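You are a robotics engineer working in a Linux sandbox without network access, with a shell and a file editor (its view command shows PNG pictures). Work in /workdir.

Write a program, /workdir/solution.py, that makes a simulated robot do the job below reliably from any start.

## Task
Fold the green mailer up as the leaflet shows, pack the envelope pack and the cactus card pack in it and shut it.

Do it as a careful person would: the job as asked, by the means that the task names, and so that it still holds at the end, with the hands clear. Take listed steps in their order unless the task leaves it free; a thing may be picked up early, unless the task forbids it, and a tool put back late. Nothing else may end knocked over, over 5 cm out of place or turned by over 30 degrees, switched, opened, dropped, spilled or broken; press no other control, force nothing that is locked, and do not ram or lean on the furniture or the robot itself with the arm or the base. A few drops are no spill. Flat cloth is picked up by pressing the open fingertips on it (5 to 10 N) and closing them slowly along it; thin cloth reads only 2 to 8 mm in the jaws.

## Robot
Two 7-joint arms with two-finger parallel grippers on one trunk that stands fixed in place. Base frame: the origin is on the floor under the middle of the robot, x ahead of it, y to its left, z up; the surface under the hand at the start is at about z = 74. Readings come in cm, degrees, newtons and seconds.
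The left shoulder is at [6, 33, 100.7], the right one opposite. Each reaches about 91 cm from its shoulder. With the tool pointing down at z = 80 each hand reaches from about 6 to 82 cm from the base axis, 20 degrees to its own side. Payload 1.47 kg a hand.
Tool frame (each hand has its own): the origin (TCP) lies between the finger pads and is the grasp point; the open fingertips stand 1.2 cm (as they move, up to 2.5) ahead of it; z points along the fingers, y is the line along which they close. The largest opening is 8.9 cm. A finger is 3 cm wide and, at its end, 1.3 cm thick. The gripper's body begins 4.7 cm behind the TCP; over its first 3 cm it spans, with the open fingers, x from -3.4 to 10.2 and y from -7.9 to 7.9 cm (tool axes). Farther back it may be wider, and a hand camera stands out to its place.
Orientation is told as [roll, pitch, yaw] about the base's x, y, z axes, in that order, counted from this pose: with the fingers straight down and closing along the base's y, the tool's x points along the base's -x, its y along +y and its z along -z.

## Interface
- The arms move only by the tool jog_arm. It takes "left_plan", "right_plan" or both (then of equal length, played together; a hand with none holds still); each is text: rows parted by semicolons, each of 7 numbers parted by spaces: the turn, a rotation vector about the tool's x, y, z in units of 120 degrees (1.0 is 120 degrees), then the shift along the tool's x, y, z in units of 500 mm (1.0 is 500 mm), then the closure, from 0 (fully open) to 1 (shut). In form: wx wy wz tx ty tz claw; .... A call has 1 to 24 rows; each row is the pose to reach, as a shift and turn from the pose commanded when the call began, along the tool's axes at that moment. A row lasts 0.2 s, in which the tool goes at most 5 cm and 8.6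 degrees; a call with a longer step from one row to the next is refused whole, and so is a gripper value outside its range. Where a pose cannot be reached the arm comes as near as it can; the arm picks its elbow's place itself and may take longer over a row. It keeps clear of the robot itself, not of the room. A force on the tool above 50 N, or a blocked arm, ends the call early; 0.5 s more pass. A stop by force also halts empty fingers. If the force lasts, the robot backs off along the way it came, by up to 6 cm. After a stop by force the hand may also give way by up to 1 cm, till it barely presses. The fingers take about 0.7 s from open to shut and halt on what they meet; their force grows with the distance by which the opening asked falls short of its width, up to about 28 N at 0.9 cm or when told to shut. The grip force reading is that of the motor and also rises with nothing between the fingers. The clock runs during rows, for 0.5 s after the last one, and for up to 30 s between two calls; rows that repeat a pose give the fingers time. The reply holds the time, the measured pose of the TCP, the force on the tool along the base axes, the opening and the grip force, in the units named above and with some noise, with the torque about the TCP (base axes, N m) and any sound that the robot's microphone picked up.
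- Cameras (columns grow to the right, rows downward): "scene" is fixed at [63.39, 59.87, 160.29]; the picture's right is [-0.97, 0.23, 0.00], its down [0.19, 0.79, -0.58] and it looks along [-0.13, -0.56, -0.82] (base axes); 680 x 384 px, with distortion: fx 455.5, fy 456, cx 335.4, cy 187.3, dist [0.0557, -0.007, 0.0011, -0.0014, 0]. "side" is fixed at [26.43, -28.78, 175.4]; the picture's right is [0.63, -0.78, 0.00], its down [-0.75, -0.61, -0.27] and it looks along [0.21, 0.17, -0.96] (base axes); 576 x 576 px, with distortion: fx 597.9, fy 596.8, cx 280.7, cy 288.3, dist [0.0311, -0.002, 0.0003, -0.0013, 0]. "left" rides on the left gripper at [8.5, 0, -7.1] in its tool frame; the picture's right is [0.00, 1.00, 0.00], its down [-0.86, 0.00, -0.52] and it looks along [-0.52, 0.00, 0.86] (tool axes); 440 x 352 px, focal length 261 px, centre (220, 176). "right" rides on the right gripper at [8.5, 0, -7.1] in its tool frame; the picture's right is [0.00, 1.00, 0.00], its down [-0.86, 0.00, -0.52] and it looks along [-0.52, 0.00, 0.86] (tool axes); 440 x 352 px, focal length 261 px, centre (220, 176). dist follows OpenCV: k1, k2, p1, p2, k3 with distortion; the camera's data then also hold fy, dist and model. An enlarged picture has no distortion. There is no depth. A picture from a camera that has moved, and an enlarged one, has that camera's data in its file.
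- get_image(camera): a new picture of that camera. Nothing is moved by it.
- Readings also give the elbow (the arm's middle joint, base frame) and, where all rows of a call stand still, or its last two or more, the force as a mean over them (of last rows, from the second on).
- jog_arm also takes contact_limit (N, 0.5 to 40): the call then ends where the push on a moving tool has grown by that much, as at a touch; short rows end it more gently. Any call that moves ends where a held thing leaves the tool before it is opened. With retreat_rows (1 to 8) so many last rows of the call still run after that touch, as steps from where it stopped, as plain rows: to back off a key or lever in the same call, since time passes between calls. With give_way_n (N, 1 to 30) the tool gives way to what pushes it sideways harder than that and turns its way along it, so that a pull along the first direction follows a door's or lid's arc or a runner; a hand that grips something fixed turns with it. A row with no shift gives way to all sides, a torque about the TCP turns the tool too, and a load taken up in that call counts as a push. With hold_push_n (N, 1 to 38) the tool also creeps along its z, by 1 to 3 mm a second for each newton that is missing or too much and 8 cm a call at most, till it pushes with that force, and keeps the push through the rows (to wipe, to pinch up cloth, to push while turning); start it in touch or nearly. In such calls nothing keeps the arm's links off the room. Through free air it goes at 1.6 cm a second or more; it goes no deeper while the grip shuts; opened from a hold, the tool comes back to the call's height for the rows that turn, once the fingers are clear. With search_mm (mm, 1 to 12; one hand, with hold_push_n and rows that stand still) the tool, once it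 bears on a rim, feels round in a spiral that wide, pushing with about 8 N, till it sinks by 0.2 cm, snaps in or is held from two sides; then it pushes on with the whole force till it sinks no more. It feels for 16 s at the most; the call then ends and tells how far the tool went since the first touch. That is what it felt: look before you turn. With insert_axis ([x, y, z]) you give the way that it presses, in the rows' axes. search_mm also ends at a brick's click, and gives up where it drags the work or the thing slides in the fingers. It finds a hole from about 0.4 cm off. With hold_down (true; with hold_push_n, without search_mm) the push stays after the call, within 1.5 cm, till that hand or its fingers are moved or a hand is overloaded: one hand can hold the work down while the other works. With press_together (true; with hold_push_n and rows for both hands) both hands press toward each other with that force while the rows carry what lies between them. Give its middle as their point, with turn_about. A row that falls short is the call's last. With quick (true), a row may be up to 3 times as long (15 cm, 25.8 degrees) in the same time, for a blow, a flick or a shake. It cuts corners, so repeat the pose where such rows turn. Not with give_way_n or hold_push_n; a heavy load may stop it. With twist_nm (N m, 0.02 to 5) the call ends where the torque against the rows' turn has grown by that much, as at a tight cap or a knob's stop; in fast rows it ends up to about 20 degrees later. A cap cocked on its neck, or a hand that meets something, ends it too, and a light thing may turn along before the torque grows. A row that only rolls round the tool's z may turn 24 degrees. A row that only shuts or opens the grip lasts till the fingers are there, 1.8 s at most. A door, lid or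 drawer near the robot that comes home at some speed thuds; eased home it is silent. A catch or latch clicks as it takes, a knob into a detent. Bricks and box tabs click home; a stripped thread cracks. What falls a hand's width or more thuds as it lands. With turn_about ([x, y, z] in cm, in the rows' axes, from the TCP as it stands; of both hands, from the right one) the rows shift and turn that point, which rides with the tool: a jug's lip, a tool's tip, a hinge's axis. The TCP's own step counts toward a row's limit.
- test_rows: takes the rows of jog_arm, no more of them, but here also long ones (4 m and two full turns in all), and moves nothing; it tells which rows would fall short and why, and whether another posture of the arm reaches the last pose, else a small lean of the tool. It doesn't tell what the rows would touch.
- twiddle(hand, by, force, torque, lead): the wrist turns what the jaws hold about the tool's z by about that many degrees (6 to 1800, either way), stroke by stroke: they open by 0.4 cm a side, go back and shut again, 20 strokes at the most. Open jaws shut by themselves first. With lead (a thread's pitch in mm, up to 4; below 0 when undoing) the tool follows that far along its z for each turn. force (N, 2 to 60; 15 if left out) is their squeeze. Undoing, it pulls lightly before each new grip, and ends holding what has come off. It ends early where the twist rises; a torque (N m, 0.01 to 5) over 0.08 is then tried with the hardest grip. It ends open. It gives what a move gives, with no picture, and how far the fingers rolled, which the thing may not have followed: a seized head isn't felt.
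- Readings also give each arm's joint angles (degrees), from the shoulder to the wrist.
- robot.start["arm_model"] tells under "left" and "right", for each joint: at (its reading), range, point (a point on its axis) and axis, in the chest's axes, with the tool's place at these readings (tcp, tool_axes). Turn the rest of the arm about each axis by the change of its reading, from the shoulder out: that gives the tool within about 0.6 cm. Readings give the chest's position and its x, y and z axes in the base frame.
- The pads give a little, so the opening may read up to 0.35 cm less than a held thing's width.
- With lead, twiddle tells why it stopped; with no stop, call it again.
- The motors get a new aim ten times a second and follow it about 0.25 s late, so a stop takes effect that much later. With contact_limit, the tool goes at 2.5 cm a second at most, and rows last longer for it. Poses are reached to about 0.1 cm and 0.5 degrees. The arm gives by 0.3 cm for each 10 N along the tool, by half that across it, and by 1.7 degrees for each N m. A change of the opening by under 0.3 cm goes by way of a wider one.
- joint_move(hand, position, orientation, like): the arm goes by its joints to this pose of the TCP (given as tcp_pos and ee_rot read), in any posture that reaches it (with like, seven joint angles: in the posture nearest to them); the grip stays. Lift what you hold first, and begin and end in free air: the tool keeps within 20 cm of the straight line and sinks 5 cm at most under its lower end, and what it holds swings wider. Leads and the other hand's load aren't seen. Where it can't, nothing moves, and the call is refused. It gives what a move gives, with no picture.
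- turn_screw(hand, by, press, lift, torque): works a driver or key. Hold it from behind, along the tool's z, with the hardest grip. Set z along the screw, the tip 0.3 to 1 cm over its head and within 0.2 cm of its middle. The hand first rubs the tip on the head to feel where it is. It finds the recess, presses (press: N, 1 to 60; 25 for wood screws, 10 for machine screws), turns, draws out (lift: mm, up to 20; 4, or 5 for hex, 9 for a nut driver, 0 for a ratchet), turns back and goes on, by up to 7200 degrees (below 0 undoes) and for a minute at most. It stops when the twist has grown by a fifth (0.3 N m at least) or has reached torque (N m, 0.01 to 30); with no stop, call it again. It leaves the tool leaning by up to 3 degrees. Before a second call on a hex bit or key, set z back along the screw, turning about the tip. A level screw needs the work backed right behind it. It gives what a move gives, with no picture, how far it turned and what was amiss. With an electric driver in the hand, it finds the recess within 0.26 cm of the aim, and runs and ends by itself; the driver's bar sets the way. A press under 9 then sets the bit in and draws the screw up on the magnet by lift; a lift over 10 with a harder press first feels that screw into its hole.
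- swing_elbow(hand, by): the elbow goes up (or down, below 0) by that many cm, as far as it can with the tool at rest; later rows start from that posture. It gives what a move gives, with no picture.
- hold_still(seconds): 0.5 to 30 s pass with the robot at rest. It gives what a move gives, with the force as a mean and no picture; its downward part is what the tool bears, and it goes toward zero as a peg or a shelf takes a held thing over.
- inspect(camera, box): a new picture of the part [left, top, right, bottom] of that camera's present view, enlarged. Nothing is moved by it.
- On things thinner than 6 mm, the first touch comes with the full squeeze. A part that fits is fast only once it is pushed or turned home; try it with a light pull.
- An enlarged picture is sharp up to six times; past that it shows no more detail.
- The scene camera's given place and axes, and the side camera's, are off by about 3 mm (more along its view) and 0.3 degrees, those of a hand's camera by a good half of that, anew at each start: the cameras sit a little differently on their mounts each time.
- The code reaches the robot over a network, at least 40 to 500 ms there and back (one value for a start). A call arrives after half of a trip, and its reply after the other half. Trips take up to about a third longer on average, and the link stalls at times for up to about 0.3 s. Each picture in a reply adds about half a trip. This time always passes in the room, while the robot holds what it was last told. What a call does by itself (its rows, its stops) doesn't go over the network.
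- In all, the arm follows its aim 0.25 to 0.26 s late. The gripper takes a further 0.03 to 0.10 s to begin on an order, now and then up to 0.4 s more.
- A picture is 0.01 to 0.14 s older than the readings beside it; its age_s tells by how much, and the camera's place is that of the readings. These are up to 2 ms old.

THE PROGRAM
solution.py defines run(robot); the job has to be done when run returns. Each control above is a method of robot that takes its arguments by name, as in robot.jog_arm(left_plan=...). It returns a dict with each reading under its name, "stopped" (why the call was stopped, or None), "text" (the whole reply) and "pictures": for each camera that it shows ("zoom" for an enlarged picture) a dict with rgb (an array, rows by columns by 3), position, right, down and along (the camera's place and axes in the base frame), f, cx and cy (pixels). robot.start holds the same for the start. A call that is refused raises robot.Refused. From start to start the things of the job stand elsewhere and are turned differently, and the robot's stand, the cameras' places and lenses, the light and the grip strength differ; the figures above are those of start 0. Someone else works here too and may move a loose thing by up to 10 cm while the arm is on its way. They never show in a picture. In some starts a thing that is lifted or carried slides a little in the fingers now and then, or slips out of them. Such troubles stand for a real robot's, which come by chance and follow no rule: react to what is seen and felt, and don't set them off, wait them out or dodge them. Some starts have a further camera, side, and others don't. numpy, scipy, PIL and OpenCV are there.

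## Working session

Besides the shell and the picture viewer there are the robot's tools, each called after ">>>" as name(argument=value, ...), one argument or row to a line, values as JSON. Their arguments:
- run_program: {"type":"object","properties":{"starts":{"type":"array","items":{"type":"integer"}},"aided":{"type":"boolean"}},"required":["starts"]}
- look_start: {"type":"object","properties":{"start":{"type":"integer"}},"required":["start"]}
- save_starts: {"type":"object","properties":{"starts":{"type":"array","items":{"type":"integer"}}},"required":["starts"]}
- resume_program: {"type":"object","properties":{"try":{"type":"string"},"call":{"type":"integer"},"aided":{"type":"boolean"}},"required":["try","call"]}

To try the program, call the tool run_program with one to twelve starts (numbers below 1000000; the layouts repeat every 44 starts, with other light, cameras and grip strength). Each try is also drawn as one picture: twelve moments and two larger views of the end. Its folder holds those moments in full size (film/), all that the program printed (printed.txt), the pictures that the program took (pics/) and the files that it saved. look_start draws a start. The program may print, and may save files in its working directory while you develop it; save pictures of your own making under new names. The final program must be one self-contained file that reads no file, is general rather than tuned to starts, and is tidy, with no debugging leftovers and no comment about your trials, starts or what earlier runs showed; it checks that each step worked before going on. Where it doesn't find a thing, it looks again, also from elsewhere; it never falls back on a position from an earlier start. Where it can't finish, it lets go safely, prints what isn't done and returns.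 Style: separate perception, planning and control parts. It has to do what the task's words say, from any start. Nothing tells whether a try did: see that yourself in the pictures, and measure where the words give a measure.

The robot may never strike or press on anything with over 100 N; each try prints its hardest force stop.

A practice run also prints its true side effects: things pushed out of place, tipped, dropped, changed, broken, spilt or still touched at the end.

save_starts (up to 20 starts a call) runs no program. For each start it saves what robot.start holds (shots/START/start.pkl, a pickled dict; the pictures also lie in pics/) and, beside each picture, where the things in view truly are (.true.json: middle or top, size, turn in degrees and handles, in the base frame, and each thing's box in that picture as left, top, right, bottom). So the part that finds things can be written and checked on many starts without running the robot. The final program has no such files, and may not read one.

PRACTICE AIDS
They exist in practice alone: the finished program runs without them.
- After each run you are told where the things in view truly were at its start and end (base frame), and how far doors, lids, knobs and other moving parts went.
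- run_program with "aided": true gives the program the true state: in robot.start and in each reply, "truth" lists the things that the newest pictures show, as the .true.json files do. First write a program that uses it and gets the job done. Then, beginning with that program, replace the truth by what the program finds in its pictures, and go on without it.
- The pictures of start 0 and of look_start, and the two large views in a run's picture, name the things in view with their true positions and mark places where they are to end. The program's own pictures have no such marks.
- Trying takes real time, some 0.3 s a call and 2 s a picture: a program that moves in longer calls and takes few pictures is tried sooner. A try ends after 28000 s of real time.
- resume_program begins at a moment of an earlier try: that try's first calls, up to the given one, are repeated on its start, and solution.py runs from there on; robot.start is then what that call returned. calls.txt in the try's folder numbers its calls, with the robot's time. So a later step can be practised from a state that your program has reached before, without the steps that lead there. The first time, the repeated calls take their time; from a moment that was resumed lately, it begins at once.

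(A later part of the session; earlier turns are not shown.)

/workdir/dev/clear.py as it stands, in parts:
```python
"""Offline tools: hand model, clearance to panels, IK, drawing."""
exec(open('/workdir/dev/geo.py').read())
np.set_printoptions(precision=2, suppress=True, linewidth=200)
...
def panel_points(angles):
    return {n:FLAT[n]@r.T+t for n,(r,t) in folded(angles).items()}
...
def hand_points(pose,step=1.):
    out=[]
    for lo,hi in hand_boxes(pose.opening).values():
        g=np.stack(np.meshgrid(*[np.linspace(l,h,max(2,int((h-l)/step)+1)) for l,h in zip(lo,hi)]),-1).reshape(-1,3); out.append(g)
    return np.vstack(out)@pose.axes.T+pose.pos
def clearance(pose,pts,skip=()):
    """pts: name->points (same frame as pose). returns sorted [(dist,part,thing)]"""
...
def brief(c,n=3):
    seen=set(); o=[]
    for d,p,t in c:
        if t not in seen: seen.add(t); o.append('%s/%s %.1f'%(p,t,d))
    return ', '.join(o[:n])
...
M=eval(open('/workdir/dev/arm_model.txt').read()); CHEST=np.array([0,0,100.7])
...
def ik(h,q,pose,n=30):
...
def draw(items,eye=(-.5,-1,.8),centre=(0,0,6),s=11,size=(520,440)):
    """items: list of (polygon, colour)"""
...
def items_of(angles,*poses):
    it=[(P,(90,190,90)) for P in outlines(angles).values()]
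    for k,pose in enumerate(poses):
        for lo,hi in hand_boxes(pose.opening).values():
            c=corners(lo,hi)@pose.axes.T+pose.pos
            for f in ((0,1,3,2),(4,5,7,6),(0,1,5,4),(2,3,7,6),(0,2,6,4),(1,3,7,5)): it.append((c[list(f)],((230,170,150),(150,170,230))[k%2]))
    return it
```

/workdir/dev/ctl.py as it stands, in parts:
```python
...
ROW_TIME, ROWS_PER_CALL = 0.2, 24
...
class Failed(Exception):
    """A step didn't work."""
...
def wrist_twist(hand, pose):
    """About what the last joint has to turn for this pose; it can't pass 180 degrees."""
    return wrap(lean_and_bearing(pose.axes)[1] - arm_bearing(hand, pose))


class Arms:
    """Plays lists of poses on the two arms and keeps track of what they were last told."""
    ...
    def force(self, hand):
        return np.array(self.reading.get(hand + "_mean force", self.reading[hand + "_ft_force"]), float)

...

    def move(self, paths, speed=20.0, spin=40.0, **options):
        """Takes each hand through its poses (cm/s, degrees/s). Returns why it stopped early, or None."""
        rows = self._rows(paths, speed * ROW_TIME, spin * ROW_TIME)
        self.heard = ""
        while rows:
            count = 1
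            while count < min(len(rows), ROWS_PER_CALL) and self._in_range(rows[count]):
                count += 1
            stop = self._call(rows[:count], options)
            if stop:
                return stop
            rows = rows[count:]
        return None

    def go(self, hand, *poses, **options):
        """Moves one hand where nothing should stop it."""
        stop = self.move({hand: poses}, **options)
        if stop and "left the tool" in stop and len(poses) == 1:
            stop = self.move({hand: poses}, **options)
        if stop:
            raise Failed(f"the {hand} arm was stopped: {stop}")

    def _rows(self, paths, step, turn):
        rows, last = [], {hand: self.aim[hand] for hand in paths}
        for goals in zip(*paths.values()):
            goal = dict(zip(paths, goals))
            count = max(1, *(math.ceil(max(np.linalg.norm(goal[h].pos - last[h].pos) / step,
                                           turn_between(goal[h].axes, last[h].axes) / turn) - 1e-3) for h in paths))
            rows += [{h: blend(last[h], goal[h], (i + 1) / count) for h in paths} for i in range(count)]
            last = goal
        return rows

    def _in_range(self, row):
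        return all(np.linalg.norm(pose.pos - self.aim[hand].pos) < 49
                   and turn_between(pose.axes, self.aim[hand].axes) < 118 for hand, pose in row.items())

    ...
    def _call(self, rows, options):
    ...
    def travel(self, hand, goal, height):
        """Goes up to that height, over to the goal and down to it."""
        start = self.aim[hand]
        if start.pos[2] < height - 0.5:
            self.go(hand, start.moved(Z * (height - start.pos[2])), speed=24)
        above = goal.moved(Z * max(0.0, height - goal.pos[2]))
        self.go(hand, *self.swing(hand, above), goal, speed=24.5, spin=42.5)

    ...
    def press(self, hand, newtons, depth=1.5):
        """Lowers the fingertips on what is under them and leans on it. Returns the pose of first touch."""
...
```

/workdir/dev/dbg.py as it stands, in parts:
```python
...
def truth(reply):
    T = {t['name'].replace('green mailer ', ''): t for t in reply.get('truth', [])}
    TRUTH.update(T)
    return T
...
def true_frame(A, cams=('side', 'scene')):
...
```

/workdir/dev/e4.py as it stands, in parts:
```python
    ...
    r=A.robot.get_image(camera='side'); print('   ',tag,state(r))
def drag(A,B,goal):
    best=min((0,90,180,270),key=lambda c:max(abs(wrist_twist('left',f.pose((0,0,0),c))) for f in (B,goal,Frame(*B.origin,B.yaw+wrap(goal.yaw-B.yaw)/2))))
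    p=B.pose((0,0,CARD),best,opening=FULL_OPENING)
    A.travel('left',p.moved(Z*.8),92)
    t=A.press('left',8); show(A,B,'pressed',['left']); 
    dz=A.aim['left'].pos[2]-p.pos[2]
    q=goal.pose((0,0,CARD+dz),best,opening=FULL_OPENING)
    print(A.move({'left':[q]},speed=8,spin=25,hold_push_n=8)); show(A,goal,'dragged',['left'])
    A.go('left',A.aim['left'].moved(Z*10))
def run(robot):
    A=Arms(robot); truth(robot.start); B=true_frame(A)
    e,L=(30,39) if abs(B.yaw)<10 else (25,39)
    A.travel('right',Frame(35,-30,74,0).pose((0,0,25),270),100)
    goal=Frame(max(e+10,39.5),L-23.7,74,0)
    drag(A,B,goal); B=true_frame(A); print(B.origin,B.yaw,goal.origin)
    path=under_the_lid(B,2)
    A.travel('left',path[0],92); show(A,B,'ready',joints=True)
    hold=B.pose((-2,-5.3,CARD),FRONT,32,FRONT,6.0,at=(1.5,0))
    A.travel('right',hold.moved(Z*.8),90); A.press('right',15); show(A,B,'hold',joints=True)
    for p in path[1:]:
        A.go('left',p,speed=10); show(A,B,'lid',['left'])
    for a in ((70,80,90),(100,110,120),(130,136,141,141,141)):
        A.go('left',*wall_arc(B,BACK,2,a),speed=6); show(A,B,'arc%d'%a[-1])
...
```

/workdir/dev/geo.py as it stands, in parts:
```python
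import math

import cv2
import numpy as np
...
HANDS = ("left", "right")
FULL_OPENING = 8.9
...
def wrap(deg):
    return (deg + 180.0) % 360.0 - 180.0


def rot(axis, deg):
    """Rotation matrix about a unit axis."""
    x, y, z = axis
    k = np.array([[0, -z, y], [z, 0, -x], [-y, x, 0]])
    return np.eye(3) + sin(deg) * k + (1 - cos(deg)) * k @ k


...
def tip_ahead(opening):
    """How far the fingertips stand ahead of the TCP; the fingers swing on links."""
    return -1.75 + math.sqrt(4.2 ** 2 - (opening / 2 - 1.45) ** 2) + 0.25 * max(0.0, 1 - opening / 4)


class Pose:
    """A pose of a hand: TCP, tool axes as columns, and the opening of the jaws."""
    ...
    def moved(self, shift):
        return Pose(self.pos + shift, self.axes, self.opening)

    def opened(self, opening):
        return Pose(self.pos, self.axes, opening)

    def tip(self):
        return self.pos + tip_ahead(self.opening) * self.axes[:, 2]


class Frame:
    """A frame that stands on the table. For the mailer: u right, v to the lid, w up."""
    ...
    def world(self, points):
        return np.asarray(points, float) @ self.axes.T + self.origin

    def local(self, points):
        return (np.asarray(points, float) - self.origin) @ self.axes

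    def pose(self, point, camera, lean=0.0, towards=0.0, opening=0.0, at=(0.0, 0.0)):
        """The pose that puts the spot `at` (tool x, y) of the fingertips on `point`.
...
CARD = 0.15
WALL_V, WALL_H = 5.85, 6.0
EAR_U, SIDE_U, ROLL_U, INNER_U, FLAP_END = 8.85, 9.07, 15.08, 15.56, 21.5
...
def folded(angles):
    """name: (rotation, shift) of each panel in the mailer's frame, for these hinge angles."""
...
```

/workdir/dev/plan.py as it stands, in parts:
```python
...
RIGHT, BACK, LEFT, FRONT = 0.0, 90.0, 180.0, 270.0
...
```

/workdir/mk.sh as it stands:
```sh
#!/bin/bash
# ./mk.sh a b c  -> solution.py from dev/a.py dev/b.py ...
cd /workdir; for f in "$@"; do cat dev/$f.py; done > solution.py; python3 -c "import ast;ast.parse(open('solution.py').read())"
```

```bash
cd /workdir; cat > dev/e5.py <<'E'

def trial(A,tag,at,cam,opening,N,centre,turn,speed=6,hold=True):
    B=true_frame(A)
    cam=min((cam,cam+180),key=lambda c:abs(wrist_twist('left',B.pose((*at,CARD),c+turn/2))))
    p=B.pose((*at,CARD),cam,opening=opening)
    A.travel('left',p.moved(Z*.6),80)
    A.press('left',N); dz=A.aim['left'].pos[2]-p.pos[2]
    c=B.world((*centre,0))
    Gs=[Frame(*(c+rot(Z,turn*s)@(B.origin-c)),B.yaw+turn*s) for s in np.linspace(0,1,6)[1:]]
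    q=[G.pose((*at,CARD+dz),cam,opening=opening) for G in Gs]
    A.move({'left':q},speed=speed,spin=30,**({'hold_push_n':N} if hold else {}))
    F=A.force('left'); T=A.reading['left_torque']
    A.go('left',A.aim['left'].moved(Z*2))
    B2=true_frame(A)
    print(tag,'N',N,'asked',B.local(Gs[-1].world((*at,0)))[:2]-at,turn,'got',B.local(B2.world((*at,0)))[:2]-at,'%.1f'%wrap(B2.yaw-B.yaw),'F',F)
def run(robot):
    A=Arms(robot); truth(robot.start); B=true_frame(A)
    A.travel('right',Frame(35,-30,74,0).pose((0,0,25),270),100)
    trial(A,'inner',(-18.5,.5),0,7,12,(0,0),30)
    trial(A,'inner',(-18.5,-.5),0,7,22,(0,0),-25)
    trial(A,'outer',(-12,.5),0,7,12,(0,0),30)
    trial(A,'front',(2,-9),90,8.9,12,(0,6),-25)
    trial(A,'lid',(2,17.5),90,8.9,12,(0,0),25)
    trial(A,'tuck',(-1.5,26),90,8.9,12,(0,0),-20)
    trial(A,'back',(2,9),90,8.9,12,(0,-6),25)
    trial(A,'wing',(-10.8,19),0,3,12,(0,0),-20)
    trial(A,'ear',(-11.5,-8.5),0,2,12,(0,0),20)
E
./mk.sh geo ctl plan dbg e5
```

```text
(no output)
```

>>> run_program(
  starts=[10],
  aided=true,
)

```text
start 10: the program ran to its end; ended at 109 s after 91 calls; force stops 1, the hardest at 50 N; side effects: none; picture: runs/015_start10/film.png
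truly, at the start (base frame, cm): green mailer middle [43.7, 13.9, 74.1], turned -79.0 degrees; envelope pack middle [49.0, -15.3, 74.8], turned -35.0 degrees; green mailer inside top [44.1, 14.0, 74.2], turned -79.0 degrees; cactus card pack middle [37.1, -19.8, 74.9], turned -63.0 degrees; mailer leaflet middle [73.9, -19.0, 87.3], turned -90.0 degrees; green mailer front wall middle [35.1, 12.1, 74.1], turned to 0.0 degrees (shut 90.0, open 0.0); green mailer right inner wall middle [47.4, -4.3, 74.1], turned to 0.0 degrees (shut 90.0, open 0.0); green mailer left front ear middle [32.9, 23.4, 74.1], turned to -0.0 degrees (shut 90.0, open 0.0); green mailer right front ear middle [37.5, 0.9, 74.1], turned to -0.0 degrees (shut 90.0, open 0.0); green mailer left outer wall middle [41.3, 25.7, 74.1], turned to -0.0 degrees (shut 90.0, open 0.0); green mailer right outer wall middle [46.1, 2.0, 74.1], turned to -0.0 degrees (shut 90.0, open 0.0); green mailer right wall top middle [46.8, -1.1, 74.1], turned to 0.0 degrees (shut 90.0, open 0.0); green mailer back wall middle [52.4, 15.6, 74.1], turned to -0.0 degrees (shut 90.0, open 0.0); green mailer left wall top middle [40.6, 28.9, 74.1], turned to 0.0 degrees (shut 90.0, open 0.0); green mailer left back ear middle [49.9, 26.8, 74.1], turned to 0.0 degrees (shut 90.0, open 0.0); green mailer left inner wall middle [40.0, 32.0, 74.1], turned to 0.0 degrees (shut 90.0, open 0.0)
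truly, at the end (base frame, cm): green mailer middle [38.9, 17.4, 74.1], turned -42.0 degrees; envelope pack middle [49.0, -15.3, 74.8], turned -35.0 degrees; green mailer inside top [39.1, 17.7, 74.2], turned -42.0 degrees; cactus card pack middle [37.1, -19.8, 74.9], turned -63.0 degrees; green mailer left front ear middle [24.6, 18.6, 74.1], turned to -0.1 degrees (shut 90.0, open 0.0); green mailer left outer wall middle [29.9, 25.5, 74.1], turned to 0.2 degrees (shut 90.0, open 0.0); green mailer left wall top middle [27.5, 27.7, 74.1], turned to 0.1 degrees (shut 90.0, open 0.0); green mailer front wall middle [32.9, 10.9, 74.1], turned to -0.1 degrees (shut 90.0, open 0.0); green mailer left inner wall middle [25.1, 29.8, 74.1], turned to 0.1 degrees (shut 90.0, open 0.0); green mailer left back ear middle [36.2, 31.5, 74.1], turned to 0.5 degrees (shut 90.0, open 0.0); green mailer back wall middle [44.8, 24.0, 74.1], turned to -0.0 degrees (shut 90.0, open 0.0); green mailer right front ear middle [41.5, 3.3, 74.1], turned to 0.1 degrees (shut 90.0, open 0.0); green mailer right outer wall middle [47.8, 9.3, 74.1], turned to -0.0 degrees (shut 90.0, open 0.0); green mailer left lid wing middle [43.0, 37.6, 74.1], turned to 0.3 degrees (shut 90.0, open 0.0); green mailer right wall top middle [50.2, 7.1, 74.1], turned to 0.0 degrees (shut 90.0, open 0.0); green mailer right back ear middle [53.2, 16.2, 74.1], turned to 0.4 degrees (shut 90.0, open 0.0)
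truly, parts that move: green mailer front wall turns from 90 (shut) to 0 (open) degrees: 0 at the start, 0 to 0 on the way, 0 at the end; green mailer right inner wall turns from 90 (shut) to 0 (open) degrees: 0 at the start, 0 to 0 on the way, 0 at the end; green mailer left front ear turns from 90 (shut) to 0 (open) degrees: -0 at the start, -0 to -0 on the way, -0 at the end; green mailer right front ear turns from 90 (shut) to 0 (open) degrees: -0 at the start, -0 to -0 on the way, -0 at the end; green mailer left outer wall turns from 90 (shut) to 0 (open) degrees: -0 at the start, -0 to -0 on the way, -0 at the end; green mailer right outer wall turns from 90 (shut) to 0 (open) degrees: -0 at the start, -0 to -0 on the way, 0 at the end; green mailer right wall top turns from 90 (shut) to 0 (open) degrees: 0 at the start, 0 to 0 on the way, 0 at the end; green mailer back wall turns from 90 (shut) to 0 (open) degrees: -0 at the start, -0 to -0 on the way, -0 at the end
inner N 12 asked [ 2.23 -9.32] 30 got [ 1.3  -6.18] 19.5 F [ 3.2  1.3 11.9]
inner N 22 asked [1.52 7.87] -25 got [0.3  0.25] -1.0 F [ 0.5 -1.8  3.5]
outer N 12 asked [ 1.36 -6.07] 30 got [ 0.85 -5.23] 20.0 F [ 4.3  3.7 11.8]
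front N 12 asked [-6.53  0.56] -25 got [-5.73 -0.13] -15.0 F [ 4.3 -2.4 12.1]
lid N 12 asked [-7.58 -0.79] 25 got [-6.06  0.09] 15.0 F [ 1.3 -2.9 13.1]
tuck N 12 asked [ 8.98 -1.05] -20 got [ 7.54 -0.2 ] -16.0 F [-3.4  3.6 10.9]
back N 12 asked [-6.53 -0.56] 25 got [-5.67  0.01] 19.0 F [ 3.  -3.1 11.7]
wing N 12 asked [7.15 2.55] -20 got [6.72 2.06] -19.0 F [-4.3  1.5  9.7]
ear N 12 asked [ 3.6  -3.42] 20 got [ 2.95 -2.42] 14.0 F [-0.6  4.3 13.1]
```

```bash
cd /workdir; python3 - <<'E'
s=open('/workdir/dev/e4.py').read()
a=s.index('def drag'); b=s.index('def run')
s=s[:a]+'''def drag(A,goal):
    for k in range(6):
        B=true_frame(A); turn=wrap(goal.yaw-B.yaw); print('drag',B.origin,B.yaw)
        if abs(turn)<5 and np.linalg.norm(B.origin-goal.origin)<.8: return B
        at=(0,17.5,CARD) if abs(turn)>25 else (0,9,CARD)
        share=min(1,50/max(abs(turn),1))
        mid=Frame(*(B.origin+share*(goal.origin-B.origin)),B.yaw+share*turn)
        cam=min((90,270),key=lambda c:abs(wrist_twist('left',B.pose(at,c+turn*share*.7))))
        p=B.pose(at,cam,opening=FULL_OPENING)
        A.travel('left',p.moved(Z*.6),80); A.press('left',10); dz=A.aim['left'].pos[2]-p.pos[2]
        path=[]
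        for s in np.linspace(0,1,7)[1:]:
            G=Frame(*(B.origin+s*share*(goal.origin-B.origin)),B.yaw+s*share*turn)
            path.append(Pose(p.pos+1.15*(G.pose(at,cam,opening=FULL_OPENING).pos-p.pos)+Z*dz,rot(Z,1.4*s*share*turn)@p.axes,FULL_OPENING))
        print(A.move({'left':path},speed=5,spin=25,hold_push_n=10))
        A.go('left',A.aim['left'].moved(Z*3))
    return true_frame(A)
'''+s[b:]
s=s.replace("drag(A,B,goal); B=true_frame(A);","B=drag(A,goal);")
open('/workdir/dev/e4.py','w').write(s)
E
./mk.sh geo ctl plan dbg e4
```

```text
(no output)
```

>>> run_program(
  starts=[10],
  aided=true,
)

```text
start 10: the program crashed; ended at 106 s after 55 calls; force stops 0; side effects: none; picture: runs/016_start10/film.png
truly, at the start (base frame, cm): green mailer middle [43.7, 13.9, 74.1], turned -79.0 degrees; envelope pack middle [49.0, -15.3, 74.8], turned -35.0 degrees; green mailer inside top [44.1, 14.0, 74.2], turned -79.0 degrees; cactus card pack middle [37.1, -19.8, 74.9], turned -63.0 degrees; mailer leaflet middle [73.9, -19.0, 87.3], turned -90.0 degrees; green mailer front wall middle [35.1, 12.1, 74.1], turned to 0.0 degrees (shut 90.0, open 0.0); green mailer right inner wall middle [47.4, -4.3, 74.1], turned to 0.0 degrees (shut 90.0, open 0.0); green mailer left front ear middle [32.9, 23.4, 74.1], turned to -0.0 degrees (shut 90.0, open 0.0); green mailer right front ear middle [37.5, 0.9, 74.1], turned to -0.0 degrees (shut 90.0, open 0.0); green mailer left outer wall middle [41.3, 25.7, 74.1], turned to -0.0 degrees (shut 90.0, open 0.0); green mailer right outer wall middle [46.1, 2.0, 74.1], turned to -0.0 degrees (shut 90.0, open 0.0); green mailer right wall top middle [46.8, -1.1, 74.1], turned to 0.0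 degrees (shut 90.0, open 0.0); green mailer back wall middle [52.4, 15.6, 74.1], turned to -0.0 degrees (shut 90.0, open 0.0); green mailer left wall top middle [40.6, 28.9, 74.1], turned to 0.0 degrees (shut 90.0, open 0.0); green mailer left back ear middle [49.9, 26.8, 74.1], turned to 0.0 degrees (shut 90.0, open 0.0); green mailer left inner wall middle [40.0, 32.0, 74.1], turned to 0.0 degrees (shut 90.0, open 0.0)
truly, at the end (base frame, cm): green mailer middle [39.7, 15.2, 74.1], turned 1.0 degrees; envelope pack middle [49.0, -15.3, 74.8], turned -35.0 degrees; green mailer inside top [39.7, 15.6, 74.2], turned 1.0 degrees; cactus card pack middle [37.1, -19.8, 74.9], turned -63.0 degrees; green mailer front wall middle [39.8, 6.3, 74.2], turned to 1.3 degrees (shut 90.0, open 0.0); green mailer back wall middle [39.6, 21.5, 77.1], turned to 80.1 degrees (shut 90.0, open 0.0); green mailer lid middle [39.6, 23.0, 85.7], turned to 0.2 degrees (shut 90.0, open 0.0); green mailer left front ear middle [28.4, 6.3, 74.2], turned to 0.2 degrees (shut 90.0, open 0.0); green mailer left outer wall middle [27.6, 15.0, 74.1], turned to 0.0 degrees (shut 90.0, open 0.0); green mailer left lid wing middle [29.1, 22.9, 85.8], turned to 0.1 degrees (shut 90.0, open 0.0); green mailer left back ear middle [28.2, 21.4, 76.9], turned to -1.0 degrees (shut 90.0, open 0.0); green mailer right front ear middle [51.2, 6.6, 74.2], turned to 0.1 degrees (shut 90.0, open 0.0); green mailer left wall top middle [24.4, 15.0, 74.1], turned to -0.0 degrees (shut 90.0, open 0.0); green mailer tuck flap middle [39.6, 24.5, 94.0], turned to -1.3 degrees (shut 90.0, open 0.0); green mailer right outer wall middle [51.8, 15.3, 74.1], turned to 0.0 degrees (shut 90.0, open 0.0); green mailer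 right lid wing middle [50.1, 23.1, 85.8], turned to 0.4 degrees (shut 90.0, open 0.0)
truly, parts that move: green mailer front wall turns from 90 (shut) to 0 (open) degrees: 0 at the start, 0 to 0 on the way, 0 at the end; green mailer right inner wall turns from 90 (shut) to 0 (open) degrees: 0 at the start, 0 to 0 on the way, -0 at the end; green mailer left front ear turns from 90 (shut) to 0 (open) degrees: -0 at the start, -0 to -0 on the way, -0 at the end; green mailer right front ear turns from 90 (shut) to 0 (open) degrees: -0 at the start, -0 to -0 on the way, -0 at the end; green mailer left outer wall turns from 90 (shut) to 0 (open) degrees: -0 at the start, -0 to -0 on the way, -0 at the end; green mailer right outer wall turns from 90 (shut) to 0 (open) degrees: -0 at the start, -0 to -0 on the way, 0 at the end; green mailer right wall top turns from 90 (shut) to 0 (open) degrees: 0 at the start, 0 to 0 on the way, -0 at the end; green mailer back wall turns from 90 (shut) to 0 (open) degrees: -0 at the start, -0 to -0 on the way, -0 at the end
 F[ 0.8 -0.5 -0.9] w0.0 [-140   42  154  141  -17   78  114] [39.6, 15.1, 74.1] 1.0 0  
hold t=69 L[-2.4 32.7  2.8] F[ 0.2 -0.1 -0.1] w0.0 [ 102  -33 -150  121   20   73   31] R[-2.2 -4.1  0.9] F[-1.4 -2.5 11.3] w6.1 [-100  -28  149  125   89   32   64] [39.6, 15.2, 74.1] 1.0 0  
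lid t=70 L[-2.2 32.9 -3.7] F[-1.4  0.3 -0.5] w0.0 [39.6, 15.2, 74.1] 1.0 0  
lid t=71 L[-2.4 27.  -3.7] F[ 0.2 -0.6 -0.5] w0.0 [39.6, 15.2, 74.1] 1.0 0  
lid t=72 L[-2.1 26.7  0.4] F[ 0.5 -0.8 -0.9] w0.0 [39.6, 15.2, 74.1] 1.0 0 lid=4 bw=5 
lid t=74 L[-2.1 24.5  6.6] F[ 0.7  0.7 -1.1] w0.0 [39.6, 15.2, 74.6] 1.0 5 tf=2 fw=5 lid=8 bw=10 
lid t=75 L[-2.1 20.5  9.1] F[ 0.5 -0.   0.1] w0.0 [39.6, 15.1, 75.1] 1.0 10 tf=1 fw=10 lid=10 bw=14 
lid t=76 L[-2.  16.4  8.4] F[0.5 0.9 0. ] w0.0 [39.7, 15.0, 75.5] 1.0 14 lid=9 fw=14 bw=16 
lid t=77 L[-2.2 12.9  6.6] F[ 0.   0.1 -1.2] w0.0 [39.7, 15.2, 74.6] 1.0 5 lid=7 fw=5 bw=40 
lid t=78 L[-2.2 10.7  4.8] F[ 1.1  1.4 -0.1] w0.0 [39.7, 15.2, 74.5] 1.0 4 fw=4 lid=10 bw=48 
arc90 t=80 L[-2.2  7.1  4. ] F[-0.3  2.2  0.1] w0.0 R[-2.1 -3.9  0.8] F[-0.7 -1.8 10.8] w6.1 [39.7, 15.2, 74.1] 1.0 0 bw=91 fw=1 
arc120 t=81 L[-2.2  4.7  3.6] F[-0.6  2.3  0.3] w0.0 R[-2.1 -3.9  0.8] F[-1.6 -2.8 11.9] w6.1 [39.7, 15.2, 74.1] 1.0 0 bw=123 fw=1 
arc141 t=82 L[-2.1  3.7  2.5] F[-2.7  4.5  5.6] w0.0 R[-2.1 -3.9  0.8] F[-1.3 -3.  11.8] w6.1 [39.7, 15.2, 74.1] 1.0 0 bw=140 fw=1 lid=-15 lbe=-4 tf=-2 rbe=-4 
   snap [39.7, 15.2, 74.1] 1.0 0 bw=140 fw=1 lid=-15 lbe=-4 tf=-2 rbe=-4
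held t=103 L[-2.1  3.7  2.5] F[-1.8  4.   4.7] w0.0 R[-2.1 -3.9  0.8] F[-1.3 -3.  11.8] w6.1 [39.7, 15.2, 74.1] 1.0 0 bw=140 fw=1 lid=-15 lbe=-4 tf=-2 rbe=-4 
back t=105 L[-2.2 14.2  4.1] F[ 0.6 -0.8  0.6] w0.0 R[-2.1 -3.9  0.8] F[-0.5 -1.7 12.3] w6.1 [39.7, 15.2, 74.1] 1.0 0 fw=1 bw=80 lbe=-1 tf=-1 
Traceback (most recent call last):
  File "solution.py", line 405, in run
    A.go('right',A.aim['right'].moved(Z*3),A.aim['right'].moved(B.axes@(0,-12,10)))
    ~~~~^^^^^^^^^^^^^^^^^^^^^^^^^^^^^^^^^^^^^^^^^^^^^^^^^^^^^^^^^^^^^^^^^^^^^^^^^^^
  File "solution.py", line 219, in go
    raise Failed(f"the {hand} arm was stopped: {stop}")
<run_path>.Failed: the right arm was stopped: stopped in row 3 (right hand): the held thing left the tool; the commanded pose is now the measured one
```

```bash
cd /workdir; head -8 runs/016_start10/printed.txt | cut -c1-250; tail -12 runs/016_start10/calls.txt | cut -c1-150; ls runs/016_start10/pics | grep png | tail -3
```

```text
drag [43.7 13.9 74. ] -78.46537934635528
None
drag [42.4 16.9 74. ] -37.0
None
drag [39.7 17.1 74. ] -6.3401917459099195
None
drag [39.6 15.1 74. ] 1.1457628381751022
[39.6 15.1 74. ] 1.1457628381751022 [39.5 15.3 74. ]
44 73.6 s jog_arm
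45 74.8 s jog_arm
46 76.0 s jog_arm
47 77.0 s jog_arm
48 77.9 s jog_arm
49 79.5 s jog_arm
50 80.7 s jog_arm
51 82.2 s jog_arm
52 82.3 s inspect
53 102.9 s hold_still
54 104.8 s jog_arm
55 105.9 s jog_arm
030_side.png
041_side.png
065_zoom.png
```

View /workdir/runs/016_start10/film.png

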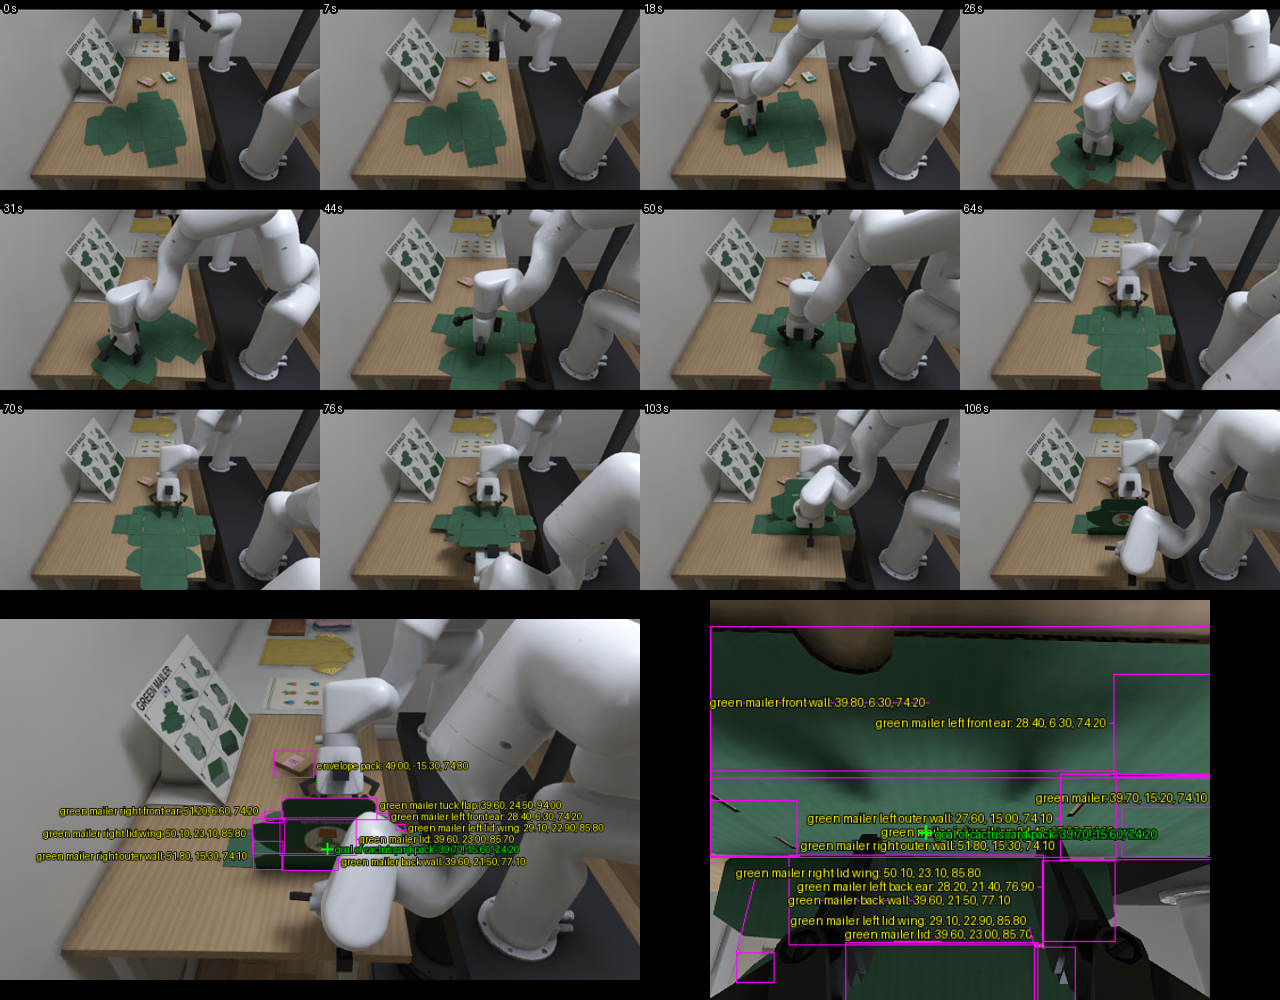

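```bash
cd /workdir
python3 - <<'E'
s=open('/workdir/dev/ctl.py').read()
a=s.index('    def move('); b=s.index('    def _rows')
s=s[:a]+'''    def move(self, paths, speed=20.0, spin=40.0, carrying=False, **options):
        """Takes each hand through its poses (cm/s, degrees/s). Returns why it stopped early, or None."""
        rows = self._rows(paths, speed * ROW_TIME, spin * ROW_TIME)
        self.heard = ""
        while rows:
            count = 1
            while count < min(len(rows), ROWS_PER_CALL) and self._in_range(rows[count]):
                count += 1
            stop = self._call(rows[:count], options)
            if stop and "left the tool" in stop and not carrying:
                # Fingertips that only pressed on the card count as holding it.
                done = re.search(r"row (\\d+)", stop)
                rest = rows[min(count, int(done.group(1))) - 1 if done else count - 1:]
                rows = self._rows({hand: [row[hand] for row in rest] for hand in paths},
                                  speed * ROW_TIME, spin * ROW_TIME)
            elif stop:
                return stop
            else:
                rows = rows[count:]
        return None

    def go(self, hand, *poses, **options):
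        """Moves one hand where nothing should stop it."""
        stop = self.move({hand: poses}, **options)
        if stop:
            raise Failed(f"the {hand} arm was stopped: {stop}")

'''+s[b:]
open('/workdir/dev/ctl.py','w').write(s)
s=open('/workdir/dev/geo.py').read()
s=s.replace("import math\n","import math\nimport re\n")
open('/workdir/dev/geo.py','w').write(s)
E
cat >> dev/plan.py <<'E'


SIGN = {"left": -1, "right": 1}
FINGER = np.array([(x, y * half, -back) for x in (-1.5, 1.5) for y in (-1, 1)
                   for half, back in ((0.65, 0.0), (1.25, 0.9), (1.25, 2.5))])


def mirrored(side, bearing):
    """Bearings are given for the mailer's right side."""
    return bearing if side == "right" else 180 - bearing


def against(box, angles, panel, spot, camera, lean, towards, gap=0.0):
    """A shut finger whose flank lies on the outer face of a panel, at that spot of the flat blank."""
    turn, shift = folded(angles)[panel]
    outward = -turn[:, 2]
    axes = box.axes.T @ box.pose((0, 0, 0), camera, lean, towards).axes
    standoff = -(FINGER @ axes.T @ outward).min() + CARD / 2 + gap
    return box.pose(turn[:, :2] @ spot + shift + standoff * outward, camera, lean, towards)


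def ear_push(box, angles, side, end, angle, gap=0.0):
    name = f"{side} {end} ear"
    if end == "front":
        spot, towards, lean = (EAR_U + 3.4, -8.4), -30.0, 12.0
    else:
        spot = (EAR_U + np.interp(angle, (0, 90), (4.2, 3.2)), 8.7)
        towards, lean = np.interp(angle, (0, 60, 150), (0, -25, -50)), np.interp(angle, (0, 60, 150), (44, 42, 28))
    towards = mirrored(side, towards)
    return against(box, {**angles, name: angle}, name, (SIGN[side] * spot[0], spot[1]), towards, lean, towards, gap)


def wall_grip(box, side, opening=0.0):
    """The jaws across the front wall, near that side's end of it."""
    outward = mirrored(side, RIGHT)
    return box.pose((SIGN[side] * 4.6, -WALL_V, 3.0), outward, 15, outward, 1.5).opened(opening)
E
cat > /tmp/c.py <<'E'
exec(open('/workdir/dev/clear.py').read()); exec(open('/workdir/dev/ctl.py').read()); exec(open('/workdir/dev/plan.py').read())
B=Frame(0,0,0,0)
hold=wall_grip(B,'left')
print(brief(clearance(hold,panel_points({'back':86,'front':90,'left front ear':85,'left back ear':85}),[('pad','front'),('finger','front')]),5))
for end,extra in (('back',{}),('front',{'right back ear':80})):
  for a in (0,20,40,60,80,100,120,150):
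    ang={'back':81,'front':90,**extra}
    p=ear_push(B,ang,'right',end,a)
    print(end,a,p.tip(),brief(clearance(p,{**panel_points({**ang,f'right {end} ear':a,'lid':3}),'other':hand_points(hold)}),4))
E
python3 /tmp/c.py
```

```text
joint+/front 0.5, joint+/left front ear 1.8, pad+/base 2.6, pad+/table 2.7, pad+/left outer 3.9
back 0 [13.05  8.03  2.62] finger+/right back ear 0.1, pad+/table 1.6, pad+/right outer 2.0, body/right wing 2.2
back 20 [13.15  6.46  2.86] finger+/right back ear 0.1, pad+/right outer 1.7, pad+/table 1.8, pad+/right top 1.9
back 40 [12.76  5.13  3.07] finger+/right back ear 0.1, pad+/right outer 1.9, pad+/table 2.1, pad-/right top 2.2
back 60 [11.93  4.02  3.25] finger+/right back ear 0.1, pad+/right outer 2.1, body/right wing 2.2, pad+/table 2.2
back 80 [10.81  3.32  3.36] finger+/right back ear 0.1, body/right wing 1.5, pad-/right outer 2.3, pad-/back 2.3
back 100 [9.7  2.94 3.42] pad+/right back ear 0.1, body/right wing 1.1, body/right front ear 1.7, pad-/back 2.2
back 120 [8.44 2.88 3.43] pad+/right back ear 0.1, body/right wing 1.3, body/right front ear 1.8, body/front 2.0
back 150 [6.77 3.53 3.33] pad-/right back ear 0.0, body/right wing 0.8, pad-/back 1.4, camera/right front ear 1.6
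front 0 [12.25 -7.65  2.63] finger-/right front ear 0.0, pad+/front 2.3, pad+/table 2.3, pad-/right outer 2.7
front 20 [12.68 -6.43  2.63] finger-/right front ear 0.0, pad+/front 2.2, pad-/right outer 2.3, pad+/table 2.3
front 40 [12.55 -4.97  2.62] finger-/right front ear 0.0, finger+/front 1.9, pad+/right outer 2.2, pad+/table 2.3
front 60 [11.89 -3.68  2.63] pad+/right front ear 0.1, joint+/front 1.8, pad-/right outer 2.2, pad+/table 2.3
front 80 [11.12 -2.8   2.63] finger+/right front ear 0.1, joint+/front 1.8, finger-/right back ear 2.1, pad+/right outer 2.2
front 100 [10.09 -2.18  2.63] finger+/right front ear 0.2, finger-/right back ear 1.3, link+/front 1.7, pad+/right outer 2.2
front 120 [ 8.71 -2.01  2.63] finger+/right front ear 0.1, joint+/front 1.2, finger-/right back ear 1.8, pad-/right outer 2.2
front 150 [ 6.57 -3.    2.62] finger+/right front ear -0.0, joint+/front 0.1, pad+/base 2.2, pad+/table 2.3
```

```bash
cd /workdir; python3 - <<'E'
s=open('/workdir/dev/plan.py').read()
a=s.index('def ear_push')
s=s[:a]+'''def ear_push(box, angles, side, end, angle, gap=0.0):
    name = f"{side} {end} ear"
    if end == "front":
        spot, camera, lean, towards = (EAR_U + 3.4, -8.8), -30.0, 10.0, 10.0
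    else:
        spot = (EAR_U + np.interp(angle, (0, 90), (4.2, 3.2)), 8.7)
        camera = towards = np.interp(angle, (0, 60, 150), (0, -25, -58))
        lean = np.interp(angle, (0, 60, 150), (44, 42, 30))
    return against(box, {**angles, name: angle}, name, (SIGN[side] * spot[0], spot[1]),
                   mirrored(side, camera), lean, mirrored(side, towards), gap)


def wall_grip(box, side, opening=0.0):
    """The jaws across the front wall, near that side's end of it."""
    outward = mirrored(side, RIGHT)
    return box.pose((SIGN[side] * 4.3, -WALL_V, 3.0), outward, 26, outward, 1.5).opened(opening)


def rocked(box, pose, side, angle):
    """A pose carried along as the box is rocked about the foot of that side."""
    foot, turn = box.world((SIGN[side] * SIDE_U, 0, 0)), rot(box.axes[:, 1], SIGN[side] * angle)
    return Pose(foot + turn @ (pose.pos - foot), turn @ pose.axes, pose.opening)


def flap_pose(box, side, out, up, lean, opening, finger):
    """The jaws across a side flap; the place is that of the tip of the "inner" or the "outer" finger."""
    sign = SIGN[side]
    upright = box.pose((0, 0, 0), BACK, 6, FRONT).axes
    axes = rot(box.axes[:, 1], sign * lean) @ upright
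    edge = sign * (opening / 2 if finger == "outer" else -opening / 2 - 0.65)
    return Pose(box.world((sign * out, -2.6, up)) - axes @ (0, edge, tip_ahead(opening)), axes, opening)


def flap_lift(box, side):
    return [flap_pose(box, side, *spot, "inner") for spot in (
        (24.0, 1.9, 35, 0), (19.4, 1.9, 35, 0), (18.2, 4.5, 42, 0), (16.0, 6.8, 50, 1.5), (13.0, 8.0, 55, 4.0))]


def flap_roll(box, side):
    return [flap_pose(box, side, *spot, "outer") for spot in (
        (12.3, 3.8, 58, 4.6), (9.35, 3.8, 58, 4.6), (9.3, 4.2, 30, 4.0), (9.3, 3.6, 10, 3.6), (9.3, 2.6, 0, 2.4),
        (9.3, 2.4, 0, 1.2))]
'''
open('/workdir/dev/plan.py','w').write(s)
E
cat > /tmp/c.py <<'E'
exec(open('/workdir/dev/clear.py').read()); exec(open('/workdir/dev/ctl.py').read()); exec(open('/workdir/dev/plan.py').read())
B=Frame(0,0,0,0)
hold=wall_grip(B,'left')
for end,extra in (('back',{}),('front',{'right back ear':80})):
  for a in (100,120,150):
    ang={'back':81,'front':90,**extra}
    p=ear_push(B,ang,'right',end,a)
    print(end,a,p.tip(),brief(clearance(p,{**panel_points({**ang,f'right {end} ear':a,'lid':3}),'other':hand_points(hold)}),4))
ang={'back':81,'front':90,**{f'{s} {e} ear':85 for s in HANDS for e in ('front','back')}}
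print(brief(clearance(hold,panel_points({**ang,'left outer':90,'left top':90,'left inner':90}),[('pad','front'),('finger','front')]),5))
ims=[]
for p,(a,b) in zip(flap_lift(B,'right')+flap_roll(B,'right'),[(0,0),(15,5),(28,10),(40,14),(55,18),(70,24),(88,24),(90,44),(90,61),(90,76),(90,86)]):
    an={**ang,'right outer':a,'right top':b,'right inner':b}
    print(a,b,brief(clearance(p,{**panel_points(an),'other':hand_points(hold)}),5))
    ims.append(draw(items_of(an,p,hold),eye=(0,-1,0.001),centre=(6,0,9),s=7,size=(330,240)))
ims.append(ims[-1]*0)
cv2.imwrite('v/a.png',np.vstack([np.hstack(ims[i:i+4]) for i in (0,4,8)]))
for x,y in ((40,5),(40,12),(54,12),(54,5)):
    A=Frame(x,y,74,-90)
    for h in HANDS:
      for name,path in (('grip',[wall_grip(A,h)]),('bear',[ear_push(A,ang,h,'back',a) for a in range(0,151,30)]),('fear',[ear_push(A,ang,h,'front',a) for a in range(0,151,30)]),('flap',flap_lift(A,h)+flap_roll(A,h))):
        q=np.array(M[h]['at']); q[6]=wrist_twist(h,path[0])*(1 if h=='left' else -1); worst=0; Q=[]
        for i,p in enumerate(path):
            q,dp,da=ik(h,q,p,80 if i==0 else 25); worst=max(worst,dp); Q.append(q)
        Q=np.array(Q); print(x,y,h,name,'%.1f'%worst,'j4',Q[:,3].min().round(),Q[:,3].max().round(),'j5',Q[:,4].min().round(),Q[:,4].max().round(),'j6',Q[:,5].min().round(),'j7',Q[:,6].min().round(),Q[:,6].max().round()) if (x,y) in ((40,5),(54,12)) else 0
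E
python3 /tmp/c.py
```

```text
back 100 [9.69 2.94 3.42] pad+/right back ear 0.1, body/right front ear 1.5, body/right wing 1.6, pad-/back 2.2
back 120 [8.45 2.87 3.43] pad+/right back ear 0.0, body/front 1.5, body/right front ear 1.6, body/right wing 1.8
back 150 [6.72 3.62 3.31] pad-/right back ear 0.0, camera/right front ear 1.2, pad-/back 1.3, body/right wing 1.5
front 100 [10.07 -2.18  3.03] finger+/right front ear 0.1, finger-/right back ear 1.2, knuckle-/right wing 2.3, joint+/front 2.4
front 120 [ 8.65 -2.04  3.03] finger+/right front ear 0.1, knuckle-/right wing 1.5, finger-/right back ear 1.7, joint+/front 1.8
front 150 [ 6.52 -3.09  3.03] finger+/right front ear 0.0, finger+/front 0.9, knuckle-/right wing 2.4, pad-/base 2.6
joint+/front 0.1, joint+/left inner 0.9, joint+/left top 0.9, joint+/left front ear 1.3, joint+/left outer 1.4
0 0 pad+/table 1.0, pad-/right inner 2.9, pad-/right top 8.4, pad-/right outer 8.9, knuckle-/right wing 13.0
15 5 finger-/right inner -0.4, pad+/table 1.0, pad-/right top 3.9, pad-/right outer 4.4, knuckle-/right front ear 9.8
28 10 finger-/right inner 1.0, knuckle+/table 3.4, pad-/right top 3.5, pad-/right outer 3.9, pad-/right front ear 8.9
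40 14 finger-/right inner 0.7, pad-/right top 2.9, pad-/right outer 3.4, knuckle+/table 3.7, pad-/right front ear 6.8
55 18 pad-/right inner 0.3, pad-/right top 1.9, pad-/right outer 2.4, knuckle+/table 2.8, pad-/right front ear 4.3
70 24 pad-/right inner -0.4, pad+/right outer 1.6, pad-/right top 1.9, pad-/right front ear 1.9, knuckle+/table 2.2
88 24 pad-/right inner -0.2, pad+/right outer -0.0, pad+/right front ear 0.1, pad+/front 1.7, camera/right wing 1.8
90 44 pad-/right inner -0.2, pad+/right front ear 0.1, pad+/right outer 0.2, camera/right wing 1.1, finger+/right top 1.1
90 61 pad-/right inner -0.2, pad+/right front ear 0.0, pad+/right outer 0.2, finger+/right top 0.6, camera/right wing 1.1
90 76 pad-/right inner -0.2, finger+/right front ear -0.0, finger+/right outer 0.2, finger+/right top 0.2, camera/lid 1.0
90 86 pad-/right inner -0.1, pad+/right front ear -0.0, finger+/right outer 0.2, finger+/right top 0.2, camera/lid 0.9
40 5 left grip 0.0 j4 157.0 157.0 j5 63.0 63.0 j6 22.0 j7 66.0 66.0
40 5 left bear 0.0 j4 132.0 152.0 j5 71.0 143.0 j6 -2.0 j7 35.0 42.0
40 5 left fear 0.0 j4 151.0 165.0 j5 13.0 21.0 j6 25.0 j7 128.0 134.0
40 5 left flap 0.0 j4 154.0 158.0 j5 -9.0 88.0 j6 17.0 j7 -71.0 41.0
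40 5 right grip 0.0 j4 152.0 152.0 j5 10.0 10.0 j6 4.0 j7 118.0 118.0
40 5 right bear 0.0 j4 135.0 156.0 j5 8.0 75.0 j6 -51.0 j7 85.0 108.0
40 5 right fear 0.0 j4 138.0 155.0 j5 14.0 36.0 j6 23.0 j7 131.0 149.0
40 5 right flap 0.0 j4 138.0 166.0 j5 -50.0 28.0 j6 -12.0 j7 -13.0 82.0
54 12 left grip 0.0 j4 135.0 135.0 j5 53.0 53.0 j6 39.0 j7 59.0 59.0
54 12 left bear 0.0 j4 99.0 132.0 j5 63.0 91.0 j6 9.0 j7 43.0 87.0
54 12 left fear 0.0 j4 127.0 140.0 j5 24.0 25.0 j6 35.0 j7 108.0 116.0
54 12 left flap 0.0 j4 124.0 135.0 j5 9.0 76.0 j6 26.0 j7 -63.0 10.0
54 12 right grip 0.0 j4 113.0 113.0 j5 68.0 68.0 j6 41.0 j7 78.0 78.0
54 12 right bear 22.8 j4 91.0 131.0 j5 -14.0 89.0 j6 -52.0 j7 65.0 140.0
54 12 right fear 0.0 j4 102.0 120.0 j5 37.0 42.0 j6 42.0 j7 125.0 133.0
54 12 right flap 0.0 j4 101.0 137.0 j5 -72.0 5.0 j6 -1.0 j7 -2.0 80.0
```

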